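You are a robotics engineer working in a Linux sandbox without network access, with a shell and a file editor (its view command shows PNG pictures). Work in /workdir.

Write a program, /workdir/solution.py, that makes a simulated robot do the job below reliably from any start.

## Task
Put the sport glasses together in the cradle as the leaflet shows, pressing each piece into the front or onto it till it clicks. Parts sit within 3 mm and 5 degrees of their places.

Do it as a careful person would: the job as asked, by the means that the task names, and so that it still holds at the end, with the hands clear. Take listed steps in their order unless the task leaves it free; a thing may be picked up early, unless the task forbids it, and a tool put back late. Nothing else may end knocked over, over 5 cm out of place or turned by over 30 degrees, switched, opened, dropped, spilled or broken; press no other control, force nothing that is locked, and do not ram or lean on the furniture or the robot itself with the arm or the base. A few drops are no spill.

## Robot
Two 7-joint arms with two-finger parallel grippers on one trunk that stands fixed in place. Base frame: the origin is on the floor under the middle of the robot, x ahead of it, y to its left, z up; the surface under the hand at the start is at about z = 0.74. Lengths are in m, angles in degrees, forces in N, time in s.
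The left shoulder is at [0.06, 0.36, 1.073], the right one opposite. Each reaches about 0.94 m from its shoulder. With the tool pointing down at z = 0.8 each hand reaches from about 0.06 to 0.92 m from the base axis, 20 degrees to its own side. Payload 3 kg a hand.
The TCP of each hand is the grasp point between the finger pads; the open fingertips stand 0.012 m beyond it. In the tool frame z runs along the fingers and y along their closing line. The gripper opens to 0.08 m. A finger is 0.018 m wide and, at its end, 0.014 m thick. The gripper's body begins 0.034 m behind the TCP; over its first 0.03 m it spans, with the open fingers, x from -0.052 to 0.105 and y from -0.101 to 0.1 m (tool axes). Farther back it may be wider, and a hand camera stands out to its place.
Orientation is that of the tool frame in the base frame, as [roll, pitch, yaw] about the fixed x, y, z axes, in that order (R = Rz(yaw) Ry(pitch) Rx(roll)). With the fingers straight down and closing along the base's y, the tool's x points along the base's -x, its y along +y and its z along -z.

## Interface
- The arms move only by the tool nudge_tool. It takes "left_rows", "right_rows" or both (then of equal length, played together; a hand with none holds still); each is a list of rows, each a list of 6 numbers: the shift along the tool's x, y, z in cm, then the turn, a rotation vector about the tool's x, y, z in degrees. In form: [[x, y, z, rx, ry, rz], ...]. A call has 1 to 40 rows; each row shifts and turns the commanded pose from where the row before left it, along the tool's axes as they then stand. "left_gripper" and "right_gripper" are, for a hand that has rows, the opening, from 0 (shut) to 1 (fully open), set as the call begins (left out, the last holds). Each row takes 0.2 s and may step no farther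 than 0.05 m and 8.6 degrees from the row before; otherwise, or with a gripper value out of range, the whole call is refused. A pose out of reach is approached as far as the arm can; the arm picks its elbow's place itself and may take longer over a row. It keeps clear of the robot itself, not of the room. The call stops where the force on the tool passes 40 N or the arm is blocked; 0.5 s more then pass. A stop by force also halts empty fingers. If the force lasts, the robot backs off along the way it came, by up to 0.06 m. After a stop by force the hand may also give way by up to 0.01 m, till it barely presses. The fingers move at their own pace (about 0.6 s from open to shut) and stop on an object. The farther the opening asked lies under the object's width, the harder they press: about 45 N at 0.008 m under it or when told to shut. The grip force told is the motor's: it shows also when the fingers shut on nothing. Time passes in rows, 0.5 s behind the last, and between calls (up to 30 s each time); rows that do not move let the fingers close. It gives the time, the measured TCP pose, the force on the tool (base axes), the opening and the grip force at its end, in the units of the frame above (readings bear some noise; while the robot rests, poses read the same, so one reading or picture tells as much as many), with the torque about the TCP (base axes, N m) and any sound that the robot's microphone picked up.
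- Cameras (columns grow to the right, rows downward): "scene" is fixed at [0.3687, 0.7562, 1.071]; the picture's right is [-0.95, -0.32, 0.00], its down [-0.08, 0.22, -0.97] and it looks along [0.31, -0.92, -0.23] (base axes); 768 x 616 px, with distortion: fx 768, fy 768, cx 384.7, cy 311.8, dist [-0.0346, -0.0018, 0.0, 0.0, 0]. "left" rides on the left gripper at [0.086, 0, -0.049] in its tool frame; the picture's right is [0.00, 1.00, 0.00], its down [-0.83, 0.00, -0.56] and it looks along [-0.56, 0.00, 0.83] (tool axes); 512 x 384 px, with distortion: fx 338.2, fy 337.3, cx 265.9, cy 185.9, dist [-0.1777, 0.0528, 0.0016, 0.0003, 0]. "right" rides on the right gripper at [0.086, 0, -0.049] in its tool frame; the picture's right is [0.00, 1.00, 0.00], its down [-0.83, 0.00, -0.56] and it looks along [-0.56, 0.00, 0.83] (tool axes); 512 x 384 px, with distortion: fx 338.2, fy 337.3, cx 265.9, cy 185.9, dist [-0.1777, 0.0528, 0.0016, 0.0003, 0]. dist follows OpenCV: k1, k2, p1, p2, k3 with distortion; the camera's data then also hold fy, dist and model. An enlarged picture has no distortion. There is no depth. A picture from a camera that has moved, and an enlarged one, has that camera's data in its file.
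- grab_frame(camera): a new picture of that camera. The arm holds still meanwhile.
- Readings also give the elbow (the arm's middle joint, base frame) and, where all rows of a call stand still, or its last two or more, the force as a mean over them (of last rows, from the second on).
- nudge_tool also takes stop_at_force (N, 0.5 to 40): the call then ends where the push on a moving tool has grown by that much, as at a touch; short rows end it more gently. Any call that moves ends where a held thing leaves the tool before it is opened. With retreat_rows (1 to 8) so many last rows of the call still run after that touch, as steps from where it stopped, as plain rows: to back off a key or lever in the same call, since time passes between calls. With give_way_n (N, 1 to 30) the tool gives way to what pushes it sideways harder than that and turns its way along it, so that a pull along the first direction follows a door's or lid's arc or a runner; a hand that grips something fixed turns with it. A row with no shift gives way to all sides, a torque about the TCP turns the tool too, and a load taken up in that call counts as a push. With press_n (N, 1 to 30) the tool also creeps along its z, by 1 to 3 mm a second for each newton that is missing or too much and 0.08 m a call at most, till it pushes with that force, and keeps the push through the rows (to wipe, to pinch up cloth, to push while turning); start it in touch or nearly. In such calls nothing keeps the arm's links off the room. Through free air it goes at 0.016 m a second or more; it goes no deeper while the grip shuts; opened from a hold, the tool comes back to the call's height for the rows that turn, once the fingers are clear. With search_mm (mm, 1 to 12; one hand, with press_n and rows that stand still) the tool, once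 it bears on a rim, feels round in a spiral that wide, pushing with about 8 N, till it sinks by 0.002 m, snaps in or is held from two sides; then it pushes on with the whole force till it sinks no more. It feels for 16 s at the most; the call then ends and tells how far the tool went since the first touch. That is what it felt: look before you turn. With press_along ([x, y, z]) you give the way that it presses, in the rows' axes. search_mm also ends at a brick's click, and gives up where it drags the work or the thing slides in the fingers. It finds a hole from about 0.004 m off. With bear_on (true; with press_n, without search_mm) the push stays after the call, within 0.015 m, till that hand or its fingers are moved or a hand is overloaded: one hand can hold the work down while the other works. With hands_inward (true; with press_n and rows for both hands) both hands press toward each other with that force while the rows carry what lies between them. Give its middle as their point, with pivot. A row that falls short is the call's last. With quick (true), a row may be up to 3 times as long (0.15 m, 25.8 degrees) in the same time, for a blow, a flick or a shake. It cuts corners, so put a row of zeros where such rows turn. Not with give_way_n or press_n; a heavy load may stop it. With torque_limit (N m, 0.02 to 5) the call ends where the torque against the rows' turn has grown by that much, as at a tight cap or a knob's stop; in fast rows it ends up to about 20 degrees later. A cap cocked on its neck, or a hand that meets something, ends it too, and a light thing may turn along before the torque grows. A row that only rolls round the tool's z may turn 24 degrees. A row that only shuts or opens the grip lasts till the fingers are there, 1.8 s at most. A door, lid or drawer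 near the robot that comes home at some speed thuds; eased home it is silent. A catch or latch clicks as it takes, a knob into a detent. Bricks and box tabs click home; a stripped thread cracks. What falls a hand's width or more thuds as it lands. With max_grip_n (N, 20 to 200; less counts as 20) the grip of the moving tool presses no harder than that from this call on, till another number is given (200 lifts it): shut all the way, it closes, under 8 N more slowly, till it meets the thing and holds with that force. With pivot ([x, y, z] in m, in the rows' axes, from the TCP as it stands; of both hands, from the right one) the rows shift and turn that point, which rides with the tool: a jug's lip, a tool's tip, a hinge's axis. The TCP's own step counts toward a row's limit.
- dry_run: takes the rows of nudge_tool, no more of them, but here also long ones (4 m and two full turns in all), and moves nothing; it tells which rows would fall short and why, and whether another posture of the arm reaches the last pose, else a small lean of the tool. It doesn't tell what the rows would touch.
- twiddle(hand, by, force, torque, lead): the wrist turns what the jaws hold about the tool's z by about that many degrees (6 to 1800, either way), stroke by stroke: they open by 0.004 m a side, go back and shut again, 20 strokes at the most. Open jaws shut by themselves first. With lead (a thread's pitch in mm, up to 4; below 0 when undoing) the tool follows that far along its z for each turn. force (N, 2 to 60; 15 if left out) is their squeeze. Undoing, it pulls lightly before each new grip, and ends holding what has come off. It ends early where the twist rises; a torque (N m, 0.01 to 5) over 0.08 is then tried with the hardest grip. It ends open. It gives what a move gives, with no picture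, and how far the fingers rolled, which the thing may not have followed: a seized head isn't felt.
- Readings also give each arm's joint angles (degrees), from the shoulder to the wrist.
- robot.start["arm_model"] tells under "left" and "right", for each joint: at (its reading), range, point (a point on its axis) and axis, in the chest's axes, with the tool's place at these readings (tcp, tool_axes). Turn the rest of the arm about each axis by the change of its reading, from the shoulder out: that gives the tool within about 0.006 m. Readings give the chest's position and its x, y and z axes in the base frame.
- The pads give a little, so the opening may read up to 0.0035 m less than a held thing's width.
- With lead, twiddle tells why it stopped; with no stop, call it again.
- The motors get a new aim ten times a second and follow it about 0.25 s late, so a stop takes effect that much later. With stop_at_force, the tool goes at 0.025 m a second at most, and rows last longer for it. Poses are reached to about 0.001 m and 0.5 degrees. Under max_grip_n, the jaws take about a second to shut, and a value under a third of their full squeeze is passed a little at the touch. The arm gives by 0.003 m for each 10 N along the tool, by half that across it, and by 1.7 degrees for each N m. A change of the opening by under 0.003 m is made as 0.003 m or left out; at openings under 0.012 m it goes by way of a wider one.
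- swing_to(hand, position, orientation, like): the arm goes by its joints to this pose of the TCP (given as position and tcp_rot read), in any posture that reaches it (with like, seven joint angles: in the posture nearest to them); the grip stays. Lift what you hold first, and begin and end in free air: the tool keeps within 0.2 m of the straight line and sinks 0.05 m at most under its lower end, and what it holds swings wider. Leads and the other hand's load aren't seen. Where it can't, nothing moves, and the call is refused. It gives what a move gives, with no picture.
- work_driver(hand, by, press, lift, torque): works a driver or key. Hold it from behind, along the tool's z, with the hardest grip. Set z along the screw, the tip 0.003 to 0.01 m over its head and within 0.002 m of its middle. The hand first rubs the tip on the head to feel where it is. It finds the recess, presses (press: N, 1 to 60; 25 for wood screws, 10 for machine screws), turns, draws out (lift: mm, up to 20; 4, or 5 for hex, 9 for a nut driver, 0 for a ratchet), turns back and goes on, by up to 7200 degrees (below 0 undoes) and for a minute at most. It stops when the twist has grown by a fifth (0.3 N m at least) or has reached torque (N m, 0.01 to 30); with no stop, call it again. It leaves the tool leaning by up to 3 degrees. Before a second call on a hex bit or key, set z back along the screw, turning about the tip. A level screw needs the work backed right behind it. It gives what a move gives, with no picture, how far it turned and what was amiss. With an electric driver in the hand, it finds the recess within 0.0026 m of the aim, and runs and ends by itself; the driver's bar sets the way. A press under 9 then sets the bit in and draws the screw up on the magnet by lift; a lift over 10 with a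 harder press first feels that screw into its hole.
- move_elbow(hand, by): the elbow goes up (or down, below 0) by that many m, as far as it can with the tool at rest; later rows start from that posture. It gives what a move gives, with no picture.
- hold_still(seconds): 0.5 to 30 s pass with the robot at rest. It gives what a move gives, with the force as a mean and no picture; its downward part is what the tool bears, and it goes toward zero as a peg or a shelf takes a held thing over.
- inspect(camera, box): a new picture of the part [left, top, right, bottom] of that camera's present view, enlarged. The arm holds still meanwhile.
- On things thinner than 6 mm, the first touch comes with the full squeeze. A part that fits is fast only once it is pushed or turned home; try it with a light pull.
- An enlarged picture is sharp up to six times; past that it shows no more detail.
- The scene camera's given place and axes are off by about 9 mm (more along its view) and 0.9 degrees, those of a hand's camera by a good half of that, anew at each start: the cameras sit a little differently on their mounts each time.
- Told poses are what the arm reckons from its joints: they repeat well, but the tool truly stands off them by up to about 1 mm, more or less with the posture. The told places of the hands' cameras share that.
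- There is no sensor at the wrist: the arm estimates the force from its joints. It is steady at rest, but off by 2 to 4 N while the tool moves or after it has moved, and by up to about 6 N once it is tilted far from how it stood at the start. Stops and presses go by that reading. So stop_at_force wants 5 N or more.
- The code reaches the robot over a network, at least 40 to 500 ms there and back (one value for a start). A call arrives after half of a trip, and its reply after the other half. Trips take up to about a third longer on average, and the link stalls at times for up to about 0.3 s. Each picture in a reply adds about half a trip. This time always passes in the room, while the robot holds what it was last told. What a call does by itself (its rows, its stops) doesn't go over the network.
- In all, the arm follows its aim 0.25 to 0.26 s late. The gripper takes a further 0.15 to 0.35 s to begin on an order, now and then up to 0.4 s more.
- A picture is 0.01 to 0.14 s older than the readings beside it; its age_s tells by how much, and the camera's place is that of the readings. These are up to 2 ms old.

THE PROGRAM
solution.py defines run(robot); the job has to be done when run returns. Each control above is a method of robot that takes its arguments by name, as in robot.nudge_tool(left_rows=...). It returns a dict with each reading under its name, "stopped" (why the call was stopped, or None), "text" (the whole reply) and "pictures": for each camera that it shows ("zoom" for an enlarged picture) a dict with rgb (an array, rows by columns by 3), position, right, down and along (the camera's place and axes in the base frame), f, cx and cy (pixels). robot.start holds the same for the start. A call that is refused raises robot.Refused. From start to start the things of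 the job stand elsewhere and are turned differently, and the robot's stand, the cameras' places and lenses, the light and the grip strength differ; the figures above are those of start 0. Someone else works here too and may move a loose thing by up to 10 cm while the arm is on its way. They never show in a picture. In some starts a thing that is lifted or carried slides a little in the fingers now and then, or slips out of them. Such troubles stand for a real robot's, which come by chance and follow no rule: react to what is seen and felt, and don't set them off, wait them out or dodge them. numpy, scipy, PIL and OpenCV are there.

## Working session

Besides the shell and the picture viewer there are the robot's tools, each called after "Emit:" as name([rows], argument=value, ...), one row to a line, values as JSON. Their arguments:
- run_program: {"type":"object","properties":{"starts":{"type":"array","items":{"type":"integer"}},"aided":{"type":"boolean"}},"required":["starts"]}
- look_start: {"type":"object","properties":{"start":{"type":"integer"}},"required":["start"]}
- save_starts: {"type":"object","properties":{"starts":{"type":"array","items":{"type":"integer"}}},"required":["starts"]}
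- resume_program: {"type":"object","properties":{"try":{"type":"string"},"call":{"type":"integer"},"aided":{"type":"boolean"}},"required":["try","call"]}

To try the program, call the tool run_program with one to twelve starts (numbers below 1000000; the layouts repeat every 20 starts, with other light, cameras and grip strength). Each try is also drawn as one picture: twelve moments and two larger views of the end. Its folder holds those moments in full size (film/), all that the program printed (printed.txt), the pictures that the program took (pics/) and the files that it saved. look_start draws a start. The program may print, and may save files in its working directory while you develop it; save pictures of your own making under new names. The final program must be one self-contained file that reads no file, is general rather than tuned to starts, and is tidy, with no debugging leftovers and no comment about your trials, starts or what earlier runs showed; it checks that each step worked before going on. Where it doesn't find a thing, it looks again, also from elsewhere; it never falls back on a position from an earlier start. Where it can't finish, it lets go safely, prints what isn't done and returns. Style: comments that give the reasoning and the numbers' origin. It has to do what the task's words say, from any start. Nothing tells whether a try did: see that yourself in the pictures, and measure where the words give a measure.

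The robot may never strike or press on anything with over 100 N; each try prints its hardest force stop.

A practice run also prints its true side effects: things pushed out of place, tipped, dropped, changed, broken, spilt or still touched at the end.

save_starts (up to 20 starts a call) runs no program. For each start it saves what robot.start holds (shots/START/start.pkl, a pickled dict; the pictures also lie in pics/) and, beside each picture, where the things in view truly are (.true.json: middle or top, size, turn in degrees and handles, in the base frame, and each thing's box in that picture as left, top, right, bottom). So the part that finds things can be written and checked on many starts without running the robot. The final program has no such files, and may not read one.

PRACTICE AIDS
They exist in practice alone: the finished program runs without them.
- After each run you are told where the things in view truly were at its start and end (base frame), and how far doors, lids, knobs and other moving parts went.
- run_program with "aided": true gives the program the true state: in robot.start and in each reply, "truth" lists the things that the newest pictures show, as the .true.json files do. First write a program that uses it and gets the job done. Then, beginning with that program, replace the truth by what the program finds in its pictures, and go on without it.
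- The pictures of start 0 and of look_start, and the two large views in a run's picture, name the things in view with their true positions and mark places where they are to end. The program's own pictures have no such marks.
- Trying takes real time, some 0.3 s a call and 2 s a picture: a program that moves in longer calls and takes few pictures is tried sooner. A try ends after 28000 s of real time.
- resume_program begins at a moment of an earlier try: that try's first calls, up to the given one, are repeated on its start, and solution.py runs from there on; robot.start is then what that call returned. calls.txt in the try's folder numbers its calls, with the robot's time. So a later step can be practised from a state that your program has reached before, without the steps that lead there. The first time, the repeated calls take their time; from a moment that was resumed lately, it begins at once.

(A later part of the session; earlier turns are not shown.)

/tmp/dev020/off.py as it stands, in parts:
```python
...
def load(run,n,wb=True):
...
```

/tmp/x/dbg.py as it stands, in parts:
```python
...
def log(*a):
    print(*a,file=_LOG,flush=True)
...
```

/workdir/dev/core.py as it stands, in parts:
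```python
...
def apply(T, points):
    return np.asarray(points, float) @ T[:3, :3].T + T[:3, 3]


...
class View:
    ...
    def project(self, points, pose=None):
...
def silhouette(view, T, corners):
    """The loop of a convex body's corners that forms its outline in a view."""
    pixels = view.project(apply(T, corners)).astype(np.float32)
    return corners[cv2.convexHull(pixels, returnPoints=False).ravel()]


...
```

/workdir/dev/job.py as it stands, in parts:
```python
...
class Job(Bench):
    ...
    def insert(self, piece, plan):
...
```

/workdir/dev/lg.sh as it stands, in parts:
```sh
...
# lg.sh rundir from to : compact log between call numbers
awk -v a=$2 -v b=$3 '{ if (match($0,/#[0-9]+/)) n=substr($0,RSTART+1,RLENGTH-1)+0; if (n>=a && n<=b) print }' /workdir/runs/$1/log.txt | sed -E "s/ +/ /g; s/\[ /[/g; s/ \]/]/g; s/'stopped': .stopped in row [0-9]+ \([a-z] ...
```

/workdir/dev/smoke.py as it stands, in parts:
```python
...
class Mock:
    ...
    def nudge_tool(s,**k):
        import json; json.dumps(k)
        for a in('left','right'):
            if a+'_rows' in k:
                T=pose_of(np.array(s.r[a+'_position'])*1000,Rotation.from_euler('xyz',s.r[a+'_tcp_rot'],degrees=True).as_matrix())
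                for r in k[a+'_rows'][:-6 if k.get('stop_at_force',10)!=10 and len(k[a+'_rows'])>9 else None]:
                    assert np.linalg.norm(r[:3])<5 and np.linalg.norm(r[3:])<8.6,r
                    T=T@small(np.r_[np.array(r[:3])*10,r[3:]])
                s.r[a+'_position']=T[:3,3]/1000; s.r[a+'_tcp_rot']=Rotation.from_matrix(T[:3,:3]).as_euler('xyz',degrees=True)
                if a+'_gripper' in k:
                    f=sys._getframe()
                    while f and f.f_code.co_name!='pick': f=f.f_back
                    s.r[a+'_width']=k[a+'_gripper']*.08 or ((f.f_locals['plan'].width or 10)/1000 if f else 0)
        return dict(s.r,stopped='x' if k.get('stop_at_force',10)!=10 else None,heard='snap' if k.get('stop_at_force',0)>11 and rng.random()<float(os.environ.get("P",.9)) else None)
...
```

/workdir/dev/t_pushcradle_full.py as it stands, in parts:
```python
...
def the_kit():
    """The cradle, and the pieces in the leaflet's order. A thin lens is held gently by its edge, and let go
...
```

Emit:
run_program(starts=[218,111,200,104,208,217], aided=true)

```text
start 218: the program ran to its end; ended at 1499 s after 938 calls; force stops 0; side effects: none; picture: runs/032_start218/film.png
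truly, at the start (base frame, m): frame front middle [0.703, 0.133, 0.767], turned -94.0 degrees; left mirror lens middle [0.585, 0.112, 0.764], turned -94.0 degrees; nose pad middle [0.421, 0.204, 0.753], turned 26.0 degrees; brow pad middle [0.628, -0.232, 0.753], turned -82.0 degrees; side shield middle [0.588, -0.259, 0.772], turned -94.0 degrees; left sport temple middle [0.668, -0.26, 0.816], turned -94.0 degrees; ear grip middle [0.392, -0.197, 0.753], turned -86.0 degrees; right mirror lens middle [0.591, 0.197, 0.764], turned -94.0 degrees; nose pad middle [0.396, 0.167, 0.744], turned -53.0 degrees; brow pad middle [0.423, 0.091, 0.753], turned 144.0 degrees; side shield middle [0.594, -0.174, 0.772], turned -94.0 degrees; right sport temple middle [0.673, -0.185, 0.816], turned -94.0 degrees; ear grip middle [0.734, -0.146, 0.751], turned -4.0 degrees; nose rest middle [0.648, 0.34, 0.776], turned -94.0 degrees; nose rest middle [0.708, 0.335, 0.776], turned -94.0 degrees; nose rest middle [0.767, 0.331, 0.776], turned -94.0 degrees
truly, at the end (base frame, m): frame front middle [0.595, -0.032, 0.769], turned -94.0 degrees; left mirror lens middle [0.59, -0.069, 0.766], turned -94.0 degrees; nose pad middle [0.591, -0.021, 0.774], turned 85.0 degrees; brow pad middle [0.621, 0.0, 0.774], turned -93.0 degrees; side shield middle [0.583, -0.102, 0.789], turned -94.0 degrees; left sport temple middle [0.605, -0.1, 0.833], turned -94.0 degrees; ear grip middle [0.61, 0.031, 0.889], turned 87.0 degrees; right mirror lens middle [0.595, 0.005, 0.766], turned -94.0 degrees; nose pad middle [0.59, -0.043, 0.774], turned -93.0 degrees; brow pad middle [0.616, -0.067, 0.774], turned -94.0 degrees; side shield middle [0.593, 0.039, 0.789], turned -94.0 degrees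; right sport temple middle [0.614, 0.035, 0.833], turned -95.0 degrees; ear grip middle [0.601, -0.096, 0.889], turned -93.0 degrees
truly, parts that move: brown mailer left inner wall turns from 90 (shut) to 0 (open) degrees: 0 at the start, 0 to 0 on the way, 0 at the end; brown mailer left wall top turns from 90 (shut) to 0 (open) degrees: 0 at the start, 0 to 0 on the way, 0 at the end; brown mailer left back ear turns from 90 (shut) to 0 (open) degrees: 0 at the start, 0 to 0 on the way, 0 at the end; brown mailer left lid wing turns from 90 (shut) to 0 (open) degrees: 0 at the start, 0 to 0 on the way, 0 at the end; brown mailer left front ear turns from 90 (shut) to 0 (open) degrees: -0 at the start, -0 to -0 on the way, -0 at the end
Trying again: the brow pad is not where it was
calls 938 real 1865 llnnbbssttee

start 111: the program ran to its end; ended at 1626 s after 951 calls; force stops 0; side effects: none; picture: runs/032_start111/film.png
truly, at the start (base frame, m): frame front middle [0.803, 0.229, 0.767], turned -92.0 degrees; left mirror lens middle [0.686, 0.204, 0.764], turned -92.0 degrees; nose pad middle [0.536, 0.285, 0.753], turned 17.0 degrees; brow pad middle [0.782, -0.271, 0.744], turned -118.0 degrees; side shield middle [0.701, -0.167, 0.772], turned -92.0 degrees; left sport temple middle [0.78, -0.165, 0.816], turned -92.0 degrees; ear grip middle [0.821, 0.03, 0.753], turned -12.0 degrees; right mirror lens middle [0.689, 0.289, 0.764], turned -92.0 degrees; nose pad middle [0.782, 0.068, 0.753], turned 29.0 degrees; brow pad middle [0.837, -0.27, 0.744], turned 103.0 degrees; side shield middle [0.704, -0.081, 0.772], turned -92.0 degrees; right sport temple middle [0.783, -0.09, 0.816], turned -92.0 degrees; ear grip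 middle [0.631, 0.167, 0.753], turned 114.0 degrees; brown mailer left inner wall middle [0.624, -0.257, 0.741], turned to 0.0 degrees (shut 90.0, open 0.0); brown mailer left wall top middle [0.622, -0.292, 0.741], turned to 0.0 degrees (shut 90.0, open 0.0); brown mailer left outer wall middle [0.621, -0.326, 0.741], turned to -0.0 degrees (shut 90.0, open 0.0)
truly, at the end (base frame, m): frame front middle [0.701, 0.06, 0.769], turned -93.0 degrees; left mirror lens middle [0.696, 0.023, 0.766], turned -93.0 degrees; nose pad middle [0.696, 0.071, 0.774], turned 88.0 degrees; brow pad middle [0.722, 0.025, 0.774], turned -93.0 degrees; side shield middle [0.69, -0.01, 0.789], turned -92.0 degrees; left sport temple middle [0.712, -0.008, 0.833], turned -93.0 degrees; ear grip middle [0.714, 0.123, 0.889], turned 88.0 degrees; right mirror lens middle [0.7, 0.097, 0.766], turned -93.0 degrees; nose pad middle [0.695, 0.049, 0.774], turned -93.0 degrees; brow pad middle [0.726, 0.093, 0.774], turned -92.0 degrees; side shield middle [0.697, 0.131, 0.789], turned -94.0 degrees; right sport temple middle [0.719, 0.127, 0.833], turned -93.0 degrees; ear grip middle [0.708, -0.004, 0.889], turned -94.0 degrees
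truly, parts that move: brown mailer left inner wall turns from 90 (shut) to 0 (open) degrees: 0 at the start, 0 to 0 on the way, 0 at the end; brown mailer left wall top turns from 90 (shut) to 0 (open) degrees: 0 at the start, 0 to 0 on the way, 0 at the end; brown mailer left outer wall turns from 90 (shut) to 0 (open) degrees: -0 at the start, -0 to -0 on the way, -0 at the end; brown mailer left lid wing turns from 90 (shut) to 0 (open) degrees: 0 at the start, 0 to 0 on the way, 0 at the end; brown mailer left back ear turns from 90 (shut) to 0 (open) degrees: 0 at the start, 0 to 0 on the way, 0 at the end; brown mailer lid turns from 90 (shut) to 0 (open) degrees: -0 at the start, -0 to -0 on the way, -0 at the end
calls 951 real 2052 llnnbbssttee

start 200: the program ran to its end; ended at 1515 s after 941 calls; force stops 0; side effects: none; picture: runs/032_start200/film.png
truly, at the start (base frame, m): frame front middle [0.803, 0.202, 0.767], turned -95.0 degrees; left mirror lens middle [0.685, 0.182, 0.764], turned -95.0 degrees; nose pad middle [0.807, 0.079, 0.753], turned 4.0 degrees; brow pad middle [0.59, -0.014, 0.753], turned 122.0 degrees; side shield middle [0.684, -0.189, 0.772], turned -95.0 degrees; left sport temple middle [0.764, -0.19, 0.816], turned -95.0 degrees; ear grip middle [0.651, -0.123, 0.753], turned -94.0 degrees; right mirror lens middle [0.692, 0.267, 0.764], turned -95.0 degrees; nose pad middle [0.846, 0.034, 0.744], turned -35.0 degrees; brow pad middle [0.607, 0.231, 0.753], turned -109.0 degrees; side shield middle [0.691, -0.104, 0.772], turned -95.0 degrees; right sport temple middle [0.77, -0.116, 0.816], turned -95.0 degrees; ear grip middle [0.529, -0.219, 0.751], turned -95.0 degrees; brown mailer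 left inner wall middle [0.603, -0.276, 0.741], turned to 0.0 degrees (shut 90.0, open 0.0); brown mailer left wall top middle [0.6, -0.31, 0.741], turned to 0.0 degrees (shut 90.0, open 0.0); brown mailer left outer wall middle [0.597, -0.345, 0.741], turned to -0.0 degrees (shut 90.0, open 0.0)
truly, at the end (base frame, m): frame front middle [0.696, 0.039, 0.769], turned -95.0 degrees; left mirror lens middle [0.69, 0.002, 0.766], turned -95.0 degrees; nose pad middle [0.69, 0.028, 0.774], turned 85.0 degrees; brow pad middle [0.716, 0.003, 0.774], turned -95.0 degrees; side shield middle [0.682, -0.031, 0.789], turned -96.0 degrees; left sport temple middle [0.704, -0.03, 0.833], turned -95.0 degrees; ear grip middle [0.712, 0.101, 0.889], turned 84.0 degrees; right mirror lens middle [0.696, 0.076, 0.766], turned -95.0 degrees; nose pad middle [0.692, 0.05, 0.774], turned 86.0 degrees; brow pad middle [0.722, 0.07, 0.774], turned -96.0 degrees; side shield middle [0.695, 0.11, 0.789], turned -95.0 degrees; right sport temple middle [0.716, 0.105, 0.833], turned -96.0 degrees; ear grip middle [0.701, -0.026, 0.889], turned -97.0 degrees
truly, parts that move: brown mailer left inner wall turns from 90 (shut) to 0 (open) degrees: 0 at the start, 0 to 0 on the way, 0 at the end; brown mailer left wall top turns from 90 (shut) to 0 (open) degrees: 0 at the start, 0 to 0 on the way, 0 at the end; brown mailer left outer wall turns from 90 (shut) to 0 (open) degrees: -0 at the start, -0 to -0 on the way, -0 at the end; left temple of the red display sunglasses turns from 88 (shut) to 0 (open) degrees: 88.1 at the start, 88.1 to 88.1 on the way, 88.1 at the end; brown mailer left lid wing turns from 90 (shut) to 0 (open) degrees: 0 at the start, 0 to 0 on the way, 0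 at the end; brown mailer left back ear turns from 90 (shut) to 0 (open) degrees: 0 at the start, 0 to 0 on the way, 0 at the end; brown mailer left front ear turns from 90 (shut) to 0 (open) degrees: -0 at the start, -0 to -0 on the way, -0 at the end
calls 941 real 1922 llnnbbssttee

start 104: the program ran to its end; ended at 1978 s after 1018 calls; force stops 0; side effects: none; picture: runs/032_start104/film.png
truly, at the start (base frame, m): frame front middle [0.636, 0.267, 0.767], turned -92.0 degrees; left mirror lens middle [0.519, 0.241, 0.764], turned -92.0 degrees; nose pad middle [0.685, 0.001, 0.744], turned -84.0 degrees; brow pad middle [0.416, -0.212, 0.746], turned -154.0 degrees; side shield middle [0.539, -0.13, 0.772], turned -92.0 degrees; left sport temple middle [0.618, -0.127, 0.816], turned -92.0 degrees; right mirror lens middle [0.522, 0.326, 0.764], turned -92.0 degrees; brow pad middle [0.619, -0.022, 0.753], turned -3.0 degrees; side shield middle [0.541, -0.044, 0.772], turned -92.0 degrees; right sport temple middle [0.62, -0.052, 0.816], turned -92.0 degrees; ear grip middle [0.622, -0.182, 0.749], turned -92.0 degrees; brown mailer left lid wing middle [0.561, -0.277, 0.741], turned to 0.0 degrees (shut 90.0, open 0.0); brown mailer left back ear middle [0.472, -0.299, 0.741], turned to 0.0 degrees (shut 90.0, open 0.0); brown mailer lid middle [0.599, -0.381, 0.741], turned to -0.0 degrees (shut 90.0, open 0.0); brown mailer back wall middle [0.515, -0.412, 0.741], turned to -0.0 degrees (shut 90.0, open 0.0); brown mailer left outer wall middle [0.385, -0.321, 0.741], turned to -0.0 degrees (shut 90.0, open 0.0)
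truly, at the end (base frame, m): frame front middle [0.536, 0.098, 0.769], turned -91.0 degrees; left mirror lens middle [0.532, 0.061, 0.766], turned -91.0 degrees; nose pad middle [0.531, 0.087, 0.774], turned 88.0 degrees; brow pad middle [0.559, 0.063, 0.774], turned -92.0 degrees; side shield middle [0.527, 0.028, 0.789], turned -92.0 degrees; left sport temple middle [0.549, 0.03, 0.833], turned -91.0 degrees; ear grip middle [0.548, 0.161, 0.889], turned 89.0 degrees; right mirror lens middle [0.534, 0.135, 0.766], turned -91.0 degrees; nose pad middle [0.531, 0.109, 0.774], turned -92.0 degrees; brow pad middle [0.56, 0.131, 0.774], turned -91.0 degrees; side shield middle [0.53, 0.169, 0.789], turned -93.0 degrees; right sport temple middle [0.552, 0.165, 0.833], turned -91.0 degrees; ear grip middle [0.545, 0.034, 0.889], turned -91.0 degrees
truly, parts that move: brown mailer left lid wing turns from 90 (shut) to 0 (open) degrees: 0 at the start, 0 to 0 on the way, 0 at the end; brown mailer left back ear turns from 90 (shut) to 0 (open) degrees: 0 at the start, 0 to 0 on the way, 0 at the end; brown mailer lid turns from 90 (shut) to 0 (open) degrees: -0 at the start, -0 to -0 on the way, -0 at the end; brown mailer back wall turns from 90 (shut) to 0 (open) degrees: -0 at the start, -0 to -0 on the way, -0 at the end; brown mailer left outer wall turns from 90 (shut) to 0 (open) degrees: -0 at the start, -0 to -0 on the way, -0 at the end; brown mailer left inner wall turns from 90 (shut) to 0 (open) degrees: 0 at the start, 0 to 0 on the way, 0 at the end; brown mailer tuck flap turns from 90 (shut) to 0 (open) degrees: -0 at the start, -0 to -0 on the way, -0 at the end; brown mailer left wall top turns from 90 (shut) to 0 (open) degrees: 0 at the start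, 0 to 0 on the way, -0 at the end
Trying again: the nose pad is not where it was
Trying again: the fingers met something over the nose pad
calls 1018 real 2403 llnnbbssttee

start 208: the program ran to its end; ended at 1963 s after 1004 calls; force stops 0; side effects: none; picture: runs/032_start208/film.png
truly, at the start (base frame, m): frame front middle [0.706, 0.237, 0.767], turned -92.0 degrees; left mirror lens middle [0.589, 0.212, 0.764], turned -92.0 degrees; nose pad middle [0.509, -0.074, 0.753], turned -32.0 degrees; brow pad middle [0.502, 0.126, 0.753], turned 93.0 degrees; side shield middle [0.605, -0.16, 0.772], turned -92.0 degrees; left sport temple middle [0.684, -0.157, 0.816], turned -92.0 degrees; ear grip middle [0.782, -0.174, 0.744], turned -58.0 degrees; right mirror lens middle [0.592, 0.296, 0.764], turned -92.0 degrees; nose pad middle [0.595, 0.259, 0.753], turned 22.0 degrees; brow pad middle [0.712, -0.024, 0.753], turned 35.0 degrees; side shield middle [0.608, -0.074, 0.772], turned -92.0 degrees; right sport temple middle [0.687, -0.082, 0.816], turned -92.0 degrees; ear grip middle [0.698, 0.116, 0.753], turned -44.0 degrees; nose rest middle [0.643, 0.441, 0.776], turned -92.0 degrees; nose rest middle [0.703, 0.439, 0.776], turned -92.0 degrees; brown mailer left back ear middle [0.614, -0.331, 0.741], turned to 0.0 degrees (shut 90.0, open 0.0)
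truly, at the end (base frame, m): frame front middle [0.608, 0.066, 0.769], turned -92.0 degrees; left mirror lens middle [0.604, 0.029, 0.766], turned -92.0 degrees; nose pad middle [0.603, 0.055, 0.774], turned -91.0 degrees; brow pad middle [0.632, 0.099, 0.774], turned 88.0 degrees; side shield middle [0.598, -0.004, 0.789], turned -93.0 degrees; left sport temple middle [0.62, -0.002, 0.833], turned -92.0 degrees; ear grip middle [0.616, 0.002, 0.889], turned -92.0 degrees; right mirror lens middle [0.606, 0.103, 0.766], turned -92.0 degrees; nose pad middle [0.603, 0.077, 0.774], turned 88.0 degrees; brow pad middle [0.63, 0.031, 0.774], turned -92.0 degrees; side shield middle [0.602, 0.137, 0.789], turned -91.0 degrees; right sport temple middle [0.624, 0.133, 0.833], turned -91.0 degrees; ear grip middle [0.62, 0.129, 0.889], turned 88.0 degrees
truly, parts that move: brown mailer left back ear turns from 90 (shut) to 0 (open) degrees: 0 at the start, 0 to 0 on the way, 0 at the end; brown mailer left inner wall turns from 90 (shut) to 0 (open) degrees: 0 at the start, 0 to 0 on the way, 0 at the end; brown mailer left lid wing turns from 90 (shut) to 0 (open) degrees: 0 at the start, 0 to 0 on the way, 0 at the end; brown mailer left wall top turns from 90 (shut) to 0 (open) degrees: 0 at the start, 0 to 0 on the way, 0 at the end
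Trying again: the right arm fell short
calls 1004 real 2341 llnnbbssttee

start 217: the program ran to its end; ended at 1722 s after 1029 calls; force stops 0; side effects: none; picture: runs/032_start217/film.png
truly, at the start (base frame, m): frame front middle [0.765, 0.248, 0.767], turned -84.0 degrees; left mirror lens middle [0.653, 0.207, 0.764], turned -84.0 degrees; nose pad middle [0.456, 0.186, 0.744], turned -2.0 degrees; brow pad middle [0.642, -0.195, 0.753], turned -15.0 degrees; side shield middle [0.721, -0.159, 0.772], turned -84.0 degrees; left sport temple middle [0.799, -0.145, 0.816], turned -84.0 degrees; ear grip middle [0.535, -0.057, 0.753], turned -129.0 degrees; right mirror lens middle [0.644, 0.291, 0.764], turned -84.0 degrees; nose pad middle [0.553, -0.029, 0.753], turned 27.0 degrees; brow pad middle [0.764, 0.072, 0.753], turned 106.0 degrees; side shield middle [0.712, -0.073, 0.772], turned -84.0 degrees; right sport temple middle [0.791, -0.071, 0.816], turned -84.0 degrees; ear grip middle [0.475, 0.156, 0.752], turned -174.0 degrees; nose rest middle [0.675, 0.442, 0.776], turned -84.0 degrees; nose rest middle [0.735, 0.448, 0.776], turned -84.0 degrees; left temple of the red display sunglasses middle [0.67, 0.566, 0.783], turned to 88.1 degrees (shut 88.0, open 0.0)
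truly, at the end (base frame, m): frame front middle [0.695, 0.075, 0.769], turned -87.0 degrees; left mirror lens middle [0.694, 0.037, 0.766], turned -87.0 degrees; nose pad middle [0.691, 0.063, 0.774], turned 93.0 degrees; brow pad middle [0.72, 0.042, 0.774], turned 92.0 degrees; side shield middle [0.723, -0.157, 0.772], turned -84.0 degrees; left sport temple middle [0.801, -0.142, 0.816], turned -84.0 degrees; ear grip middle [0.537, -0.055, 0.753], turned -120.0 degrees; right mirror lens middle [0.69, 0.112, 0.766], turned -87.0 degrees; nose pad middle [0.689, 0.085, 0.774], turned 93.0 degrees; brow pad middle [0.716, 0.11, 0.774], turned -87.0 degrees; side shield middle [0.747, -0.067, 0.765], turned -78.0 degrees; right sport temple middle [0.794, -0.069, 0.816], turned -84.0 degrees; ear grip middle [0.475, 0.158, 0.751], turned -174.0 degrees
truly, parts that move: left temple of the red display sunglasses turns from 88 (shut) to 0 (open) degrees: 88.1 at the start, 88.1 to 88.1 on the way, 88.1 at the end; brown mailer left inner wall turns from 90 (shut) to 0 (open) degrees: 0 at the start, 0 to 0 on the way, 0 at the end; brown mailer left wall top turns from 90 (shut) to 0 (open) degrees: 0 at the start, 0 to 0 on the way, 0 at the end; brown mailer left outer wall turns from 90 (shut) to 0 (open) degrees: -0 at the start, -0 to -0 on the way, -0 at the end
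Trying again: the side shield did not click
Trying again: the side shield did not click
Trying again: the side shield did not click
Trying again: the side shield did not click
Trying again: the side shield did not click
Trying again: the side shield did not click
Trying again: the side shield did not click
Trying again: the side shield did not click
Trying again: the side shield did not click
Trying again: the side shield did not click
Trying again: the side shield did not click
Trying again: the side shield did not click
Trying again: the side shield did not click
Trying again: the side shield did not click
Giving up: the side shield could not be fitted. Not done: side shield, side shield, temple, temple, ear grip, ear grip.
calls 1029 real 2575 llnnbb------
```

```bash
cd /workdir
f=runs/032_start217/log.txt; a=$(grep -n "PLAN.*side shield" $f | head -1 | cut -d: -f1); sed -n "$a,\$p" $f | grep -v -E "^   pic|^>" | head -58 | sed -E "s/ +/ /g; s/'stop_at_force'/saf/; s/t=[0-9]+ //" | cut -c1-170
```

```text
PLAN #723 side shield r [142. 16. 34. 0. -10. 0.] -> [-69. 1. 48. -1. -10. 0.] G [ 0. 0.5 32. ] w 2.9 14.9 True dry 1 1.6s
 #726 r move 16 to [142.5 15.98 79.15 0. -10. 0. ] err [ 0.6 -0.9 -0.1] F [ 1.5 -0.7 0.3] w 14.6 0.1 
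 fit check ['p0727'] [142.5 15.5 2.2 0. 0. 0. ] by [-0.49 -1.22 0. 0.92 0.14 0. ] share 0.94
< check True [142.01 14.28 2.2 0.92 0.14 0. ] TRUE-est [-0.2 2.1 0.5] tilt 0 yaw 0
 #728 r move 5 to [142.15 14.25 58.16 0. -10.92 -0.14] err [-0.4 0. -0.1] F [-0. -1.4 -0.9] w 14.6 0.1 
 #729 r move 5 to [142.39 14.21 46.23 0.18 -10.82 -0.26] err [ 0. -0.4 0.1] F [ 1.1 -0.5 0.3] w 14.6 0.1 
 #730 r move 6 to [142.15 14.56 38.06 0.19 -10.83 -0.3 ] err [-0.1 -0.8 0. ] F [ 1.3 -0.7 -0.1] w 14.6 0.0 
 #731 r touch 5 to [142.27 14.92 34.16 0.21 -10.81 -0.34] err [-0.8 -0.4 0.8] F [ 1. -0.8 -0.7] w 14.6 0.0 {saf: 5.0} 
 #732 r jaws 4 to [142.27 14.92 34.16 0.21 -10.81 -0.34] err [-0.4 -0.2 0. ] F [ 2.4 -0.2 -1.1] w 2.9 31.2 {'max_grip_n': 200} 
 #733 r jaws 1 to [142.27 14.92 34.16 0.21 -10.81 -0.34] err [-0.5 -0.2 0.1] F [ 2.2 -0.4 -1.3] w 2.9 30.8 
 #734 r touch 11 to [142.27 14.92 54.16 0.21 -10.81 -0.34] err [-0. -0.5 -0.5] F [ 1.9 -2.2 -2.4] w 2.2 31.0 {saf: 10.0} 
 #735 r move 4 to [142.27 14.92 79.16 0.21 -10.81 -0.34] err [-1. -0.5 0.7] F [ 2.2 -1.1 -0.8] w 2.2 31.2 
< pick True [142.01 14.28 2.2 0.92 0.14 0. ] 
 #737 r move 11 to [ -68.53 -160.18 95.55 -0.64 -10. 0. ] err [-0.6 -0.4 0.1] F [ 1.4 -1.2 -1.8] w 2.2 30.8 
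 fit check_hold ['p0738'] [ -69.03 -161.69 63.56 -0.25 -0.22 -0.57] by [ 0.27 -0. -0.03 -0. -0.52 -0.24] share 0.72
 fit check_hold ['p0738'] [ -69.03 -161.69 63.56 -0.25 -0.22 -0.57] by [ 0.26 -0. -0.03 -0. -0.52 -0.24] share 0.72
 fit check_hold ['p0738'] [ -69.03 -161.69 63.56 -0.25 -0.22 -0.57] by [ 0.26 -0. -0.03 -0. -0.52 -0.24] share 0.72
 fit check_hold ['p0738'] [ -69.03 -161.69 63.56 -0.25 -0.22 -0.57] by [ 0.27 -0. -0.03 -0. -0.51 -0.23] share 0.72
 fit check_hold ['p0738'] [ -69.03 -161.69 63.56 -0.25 -0.22 -0.57] by [ 0.27 -0.26 0.06 -0.46 -0.5 -0.63] share 0.72
 fit check_hold ['p0738'] [ -69.03 -161.69 63.56 -0.25 -0.22 -0.57] by [ 0.08 -5.13 -3.92 -3.31 0.07 -1.44] share 0.99
 fit check_hold ['p0738'] [ -69.03 -161.69 63.56 -0.25 -0.22 -0.57] by [ 0.08 -5.14 -3.92 -3.32 0.07 -1.43] share 0.99
 fit check_hold ['p0738'] [ -69.03 -161.69 63.56 -0.25 -0.22 -0.57] by [ 0.07 -5.13 -3.92 -3.32 0.07 -1.44] share 0.99
< check_hold None [142.01 14.28 2.2 0.92 0.14 0. ] TRUE-est [-0. 6.1 -5.2] tilt 1 yaw -1
 #740 r move 8 to [-68.76 4.06 99.78 0.78 -13.33 0.09] err [ 0.3 -0.3 -0.2] F [ 2.5 -0.2 -0.2] w 2.2 31.0 
 fit check ['p0741'] [ 2.02 5.23 14. 0. 0. -0.64] by [-1.28 -1.52 0. 0. 0. 0.52] share 0.95
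< check True [ 0.74 3.71 14. 0. 0. -0.12] TRUE-est [0.5 2.2 0.1] tilt 0 yaw 0
SEAT [-70.02 1.9 54.78 1.3 -13.33 0.09]
 #742 r move 5 to [-70.02 1.9 76.78 1.3 -13.33 0.09] err [-0. 0.5 -0.4] F [ 0.7 -1.2 -0.3] w 2.2 30.4 
 #743 r move 5 to [-69.98 1.48 71.13 1.38 -13.31 0.21] err [ 0.1 -0.2 0. ] F [ 0.8 -0.3 -0.3] w 2.2 31.4 
 #744 r move 6 to [-70. 2.02 67.77 1.34 -13.32 0.16] err [-0.2 0. 0.2] F [ 1.1 -0.1 -0.5] w 2.2 31.0 
 #745 r move 5 to [-69.75 1.81 65.14 1.31 -13.34 0.11] err [-0.6 0.3 2.7] F [ 2.1 -1.3 3.9] w 2.2 30.7 
 #746 r touch 23 to [-69.4 1.62 47.62 1.29 -13.36 0.08] err [-1.8 0.1 20.2] F [ 1.6 -0.7 -0.4] w 2.2 31.3 {saf: 8.0} {'stopped': 'stopped in row 8 (right hand): the force
 #747 r move 3 to [-69.94 1.89 72.89 1.29 -13.36 0.08] err [ 0.1 0. -0.3] F [ 2.2 0.2 -2.8] w 2.2 31.2 
 #748 r move 6 to [-70.14 -8.63 84.05 1.3 -13.33 0.09] err [-0.2 -0.5 0.2] F [ 1.7 0.9 -1.2] w 2.2 31.0 
 #749 r move 6 to [-70.04 -8.38 77.96 1.16 -13.31 0.12] err [0.4 0.3 0.3] F [1. 0.2 0.1] w 2.2 30.9 
 #750 r move 6 to [-70.3 -8.91 74.87 1.14 -13.36 0.06] err [0.4 0.7 0.5] F [ 0.9 0. -0.2] w 2.2 30.9 
 #751 r move 5 to [-70.35 -9.2 72.21 1.12 -13.38 0.05] err [-0.1 0. -0.5] F [ 2.3 -0. -0.2] w 2.2 30.8 
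 #752 r touch 19 to [-70.02 -8.7 57.43 1.11 -13.4 0.04] err [-1.4 -0.8 11. ] F [ 2.6 0.3 -0.4] w 2.2 30.9 {saf: 8.0} {'stopped': 'stopped in row 12 (right hand): the forc
 #753 r rub_in 15 to [-70.28 -9.08 63.94 1.11 -13.4 0.04] err [-1.2 0.4 4.2] F [ 2.1 -0.2 6.3] w 2.2 31.3 
 #754 r rub_in 15 to [-70.28 -9.08 63.64 1.11 -13.4 0.04] err [-1.6 0.3 4.4] F [ 2. -0.5 6.3] w 2.2 30.7 
 #755 r rub_in 15 to [-70.28 -9.08 63.54 1.11 -13.4 0.04] err [-1.1 -0.1 4.5] F [ 2.1 -3.1 7.2] w 2.2 31.3 
 #756 r rub_in 15 to [-70.28 -9.08 63.54 1.11 -13.4 0.04] err [-1.7 0.9 4.4] F [ 2.1 -0.9 6.6] w 2.2 30.5 
 #757 r rub_in 15 to [-70.28 -9.08 63.44 1.11 -13.4 0.04] err [-1.8 -0. 4.5] F [ 2.1 -0.9 8.9] w 2.2 31.0 
 #758 r rub_in 15 to [-70.28 -9.08 63.44 1.11 -13.4 0.04] err [-0.5 0.8 4.4] F [ 1.7 -1.4 7.3] w 2.2 31.0 
 #759 r rub_in 15 to [-70.28 -9.08 63.34 1.11 -13.4 0.04] err [-1.3 0.7 4.6] F [-0.2 0.7 7.7] w 2.2 31.2 
 #760 r rub_in 15 to [-70.28 -9.08 63.44 1.11 -13.4 0.04] err [-0.6 -0.4 3.8] F [ 1. -4.4 6.4] w 2.2 31.0 
< rub_in None [142.01 14.28 2.2 0.92 0.14 0. ] 
 #761 r push 1 to [-70.28 -9.08 67.24 1.11 -13.4 0.04] err [-0.3 -0.3 0.2] F [ 0.7 -2.5 2. ] w 2.2 31.2 
 #762 r touch 23 to [-70.28 -9.08 49.55 1.11 -13.4 0.04] err [-0.8 -0.1 17.7] F [ 1.7 -1.1 0.8] w 2.2 31.4 {saf: 16.0} {'stopped': 'stopped in row 17 (right hand): the fo
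 #763 r push 1 to [-70.28 -9.08 67.24 1.11 -13.4 0.04] err [-0. 0.1 -0.1] F [ 1.9 -1.7 2.1] w 2.2 30.9 
 #764 r touch 29 to [-70.28 -9.08 44.05 1.11 -13.4 0.04] err [-2.5 3.4 22.4] F [ 3.6 -2.6 3.2] w 2.2 31.3 {saf: 27.0} {'stopped': 'stopped in row 25 (right hand): the for
 #765 r push 1 to [-70.28 -9.08 66.44 1.11 -13.4 0.04] err [-2.5 3.4 0. ] F [ 3.2 -2.6 3.7] w 2.2 30.4 
 #766 r touch 32 to [-70.28 -9.08 41.05 1.11 -13.4 0.04] err [-4.1 6.2 25.2] F [ 3.5 -2.4 4.7] w 2.2 31.2 {saf: 33.0} {'stopped': 'stopped in row 28 (right hand): the for
< push False [142.01 14.28 2.2 0.92 0.14 0. ] 
< feel_in False [142.01 14.28 2.2 0.92 0.14 0. ] 
<! insert Trouble('the side shield did not click')
 #767 r recover 3 to [-70.28 -9.08 66.25 1.11 -13.4 0.04] err [-4.1 6.3 0. ] F [ 3.4 -2.3 5. ] w 2.2 30.9 
 #768 r recover 4 to [-70.28 -9.08 101.25 1.11 -13.4 0.04] err [-3.1 4.4 -1.9] F [ 1.6 -1.3 -1.7] w 2.2 31.8 
```

```bash
cd /workdir; f=runs/032_start217/log.txt; a=$(grep -n "PLAN.*side shield" $f | head -1 | cut -d: -f1); sed -n "$a,\$p" $f | grep -E "^< check_hold|^SEAT" | sed -E "s/ +/ /g; s/< check_hold None \[.*\] TRUE-est//" | paste - - | head -7; sed -n "$a,\$p" $f | grep "pic.*check_hold" | head -4 | tr -s ' \n' ' '
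echo; python3 - <<'EOF'
import glob,re,numpy as np
# for all shields: shares of the likely / free in-hand fits and how far the free one moved
R=[]
for f in sorted(glob.glob('/workdir/runs/02[0-6]_*/log.txt')+glob.glob('/workdir/runs/032_*/log.txt')):
    L=open(f).read().split('\n')
    for i,l in enumerate(L):
        if l.startswith('> check_hold side shield') and L[i-2].startswith('< pick'):
            F=[re.search(r'by \[(.*?)\] share (.*)',x) for x in L[i:i+20] if 'fit check_hold' in x]
            if len(F)==8:
                F=[(float(m.group(2)),np.array(m.group(1).split(),float)) for m in F]; a=max(F[:4],key=lambda x:x[0]); b=max(F[4:],key=lambda x:x[0])
                R.append((a[0],b[0],np.linalg.norm(b[1][:3]),np.linalg.norm(a[1][:3])))
R=np.array(R); np.set_printoptions(precision=2,suppress=True,linewidth=200); print(len(R)); print(np.percentile(R,[0,5,25,50,75,95,100],axis=0).T)
EOF
cd dev; sed -n 1,30p show.py | cut -c1-160
```

```text
 [-0. 6.1 -5.2] tilt 1 yaw -1	SEAT [-70.02 1.9 54.78 1.3 -13.33 0.09]
 [ 0.4 3.7 -0.8] tilt 4 yaw 1	SEAT [-71.34 5.05 56.52 0.18 -13.36 -0.37]
 [-0.4 4.1 -1. ] tilt 5 yaw 0	SEAT [-71.7 4.46 56.61 -0.22 -13.36 -0.57]
 [-0. 3.5 -1.2] tilt 5 yaw -1	SEAT [-71.74 3.97 56.64 0.78 -13.36 -0.71]
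 [ 0.3 3.9 -0.5] tilt 5 yaw 1	SEAT [-72.74 4.55 56.6 1.34 -13.36 -0.8 ]
 [-0.6 3.9 -0.6] tilt 5 yaw 1	SEAT [-73.11 5.06 56.6 1.65 -13.36 -0.83]
 [ 0.4 4.4 -0.8] tilt 5 yaw 1	SEAT [-73.26 5.54 56.54 1.69 -13.36 -0.86]
 pic p0738 right check_hold pic p0771 right check_hold pic p0790 right check_hold pic p0809 right check_hold 
58
[[0.67 0.78 0.95 0.99 1.   1.   1.  ]
 [0.82 0.9  0.98 0.99 1.   1.   1.  ]
 [0.2  0.28 0.48 0.62 0.94 1.27 6.46]
 [0.03 0.13 0.29 0.56 0.88 1.16 1.7 ]]
# show.py scale cols run:n ... : pictures with the best fitted model (run like 18_2)
from off import *
cr,P=the_kit(); P=P+[cr]; ims=[]
for a in sys.argv[3:]:
    if ':' in a: r,a=a.split(':'); r='/workdir/runs/%03d_start%s'%(int(r.split('_')[0]),r.split('_')[1]); F=pickle.load(open(r+'/fits.pkl','rb'))
    v=load(r,int(a)); C=[f for f in F if v.name==f[0][-1] and f[2] is not None]
    if C: f=max(C,key=lambda f:f[4]); ims.append(draw(v,P[f[2]].outlines,f[3],sc=float(sys.argv[1])))
    else: ims.append(draw(v,sc=float(sys.argv[1])))
mont(ims,int(sys.argv[2]))
```

```bash
cd /workdir/dev; cat > /tmp/s217.py <<'EOF'
import sys; sys.path.insert(0,'/workdir/dev')
from off import *
r='/workdir/runs/032_start217'; F=pickle.load(open(r+'/fits.pkl','rb')); P=the_kit()[1]; ims=[]
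for n,k in ((738,0),(738,7),(771,0)):
    v=load(r,n); f=[f for f in F if f[0][-1]==v.name][k]; im=np.ascontiguousarray((255*(v.rgb[:,:,::-1].clip(0,255)/255)**.7).astype(np.uint8))
    for s in P[f[2]].solids: cv2.polylines(im,[v.project(apply(f[3],silhouette(v,f[3],s))).astype(np.int32)],True,(0,255,0),1)
    c=v.project(apply(f[3],(0,0,14))).astype(int); x,y=np.clip(c-(110,130),0,np.array(im.shape[1::-1])-(220,260)); ims.append(cv2.resize(im[y:y+260,x:x+220],None,fx=1.4,fy=1.4))
cv2.imwrite('/workdir/v/s217.png',np.hstack(ims))
EOF
OMP_NUM_THREADS=1 python3 /tmp/s217.py
```

```text
(no output)
```

View /workdir/v/s217.png

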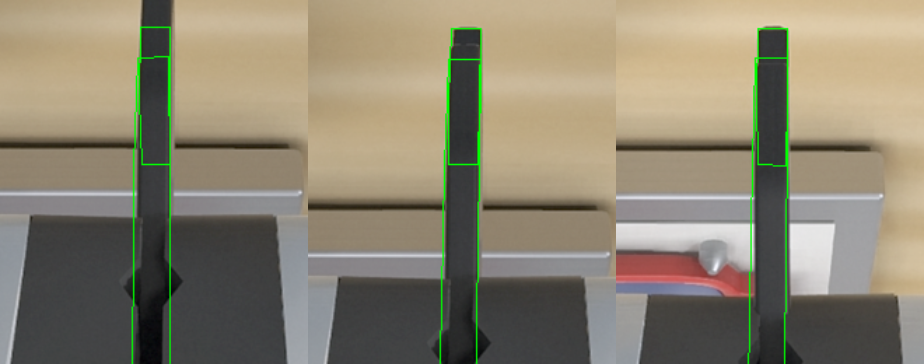

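```bash
cd /workdir
python3 - <<'EOF'
import glob,re,numpy as np
np.set_printoptions(precision=1,suppress=True); N={}
arr=lambda s:np.array(s.split(),float)
for f in sorted(glob.glob('/workdir/runs/0[12][0-9]_*/log.txt')+glob.glob('/workdir/runs/032_*/log.txt')):
    L=open(f).read().split('\n'); pre=None
    for i,l in enumerate(L):
        if l.startswith('< check True') and 'TRUE' in l: pre=arr(re.search(r'TRUE-est \[(.*?)\]',l).group(1))
        if l.startswith('PLAN'): plan=l
        if l.startswith('> check_hold') and L[i-2].startswith('< pick') and pre is not None:
            e=next((x for x in L[i:i+30] if x.startswith('< check_hold')),''); F=[re.search(r'by \[(.*?)\] share (.*)',x) for x in L[i:i+20] if 'fit check_hold' in x]
            if len(F)!=8 or 'TRUE' not in e: continue
            F=[(float(m.group(2))-.2*(k>3)-.01*np.linalg.norm(arr(m.group(1))[:3]),arr(m.group(1))) for k,m in enumerate(F)]; b=max(F,key=lambda x:x[0])[1]
            t=arr(re.search(r'TRUE-est \[(.*?)\]',e).group(1))-pre; n=l[13:].split('#')[0]; N[n]=N.get(n,0)+1
            if 3.5<max(np.linalg.norm(t),abs(b[2]+t[2]))<30: print(f[14:26],n,'fit',b[:4],'left',t,e.split(']')[-1],'tilts',[x.split()[4] for x in re.findall(r'\[(.*?)\]',plan)[:2]])
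print(N)
EOF
f=runs/032_start104/log.txt; grep -B7 "fingers met" $f | grep -E "check True|touch|move" | sed -E "s/ +/ /g" | cut -c1-150 | sed -n '1p;$p'; grep -B22 "fingers met" $f | grep PLAN | tr -s ' '; grep -B3 "fell short" runs/032_start208/log.txt | head -4 | tr -s ' ' | cut -c1-130
```

```text
020_start0/l temple  fit [-0.7  0.9  0.   0.5] left [-0.5 -0.2 -6.4]  tilt 1 yaw 1 tilts ['4.', '5.']
020_start4/l ear grip  fit [ 0.1 -4.4 -3.1  1.4] left [-0.7  2.6 -3. ]  tilt 0 yaw 180 tilts ['25.', '25.']
025_start8/l temple  fit [-1.2 -1.1  0.2 -1. ] left [ 3.5  0.  -1. ]  tilt 1 yaw 1 tilts ['36.', '-50.']
026_start13/ lens  fit [ 2.2  0.   0.2 -0.1] left [-5.4  0.4  2.8]  tilt 0 yaw -1 tilts ['-5.', '-5.']
032_start104 front  fit [ 0.4 -1.2 -3.7 -0.3] left [-0.2  1.5 -0.5]  tilt 2 yaw 0 tilts ['10.', '10.']
032_start217 side shield  fit [ 0.1 -5.1 -3.9 -3.3] left [ 0.2  4.  -5.7]  tilt 1 yaw -1 tilts ['-10.', '-10.']
{'front ': 58, 'lens ': 89, 'nose pad ': 62, 'brow pad ': 63, 'side shield ': 58, 'temple ': 56, 'ear grip ': 56}
< check True [ 91.95 156.22 -5.4 123.36 8.17 -123.36] TRUE-est [-0.3 0.4 0.5] tilt 90 yaw 8
 #374 t=718 r touch 17 to [ 91.96 157.02 -5.23 7.42 0.03 -0.05] err [-0.5 0.2 17.4] F [1. 0.2 0.8] w 21.4 0.0 {'stop_at_force': 5.0} {'stopped': 'stop
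PLAN #365 nose pad r [ 92. 158. 4. 8. 0. 0.] -> [ -81. -155. 13. 90. 0. 0.] G [-9. -1. 0.] w 11.0 23.0 False dry 2 4.4s
 pic p0052 right look
 #55 t=97 r move 25 to [-189.35 -29.2 75.31 -180. 20. 0. ] err [ 5.5 -4.2 -0.4] F [-0.1 -1.3 0.9] w 79.8 0.0 {'stopped': 'out of r
 #56 t=98 r move 2 to [-183.89 -33.36 74.89 119.4 4.41 0.02] err [-0. 0.1 0. ] F [ 0. -1.1 1.1] w 79.8 0.1 
<! measure OutOfReach('the right arm fell short')
```

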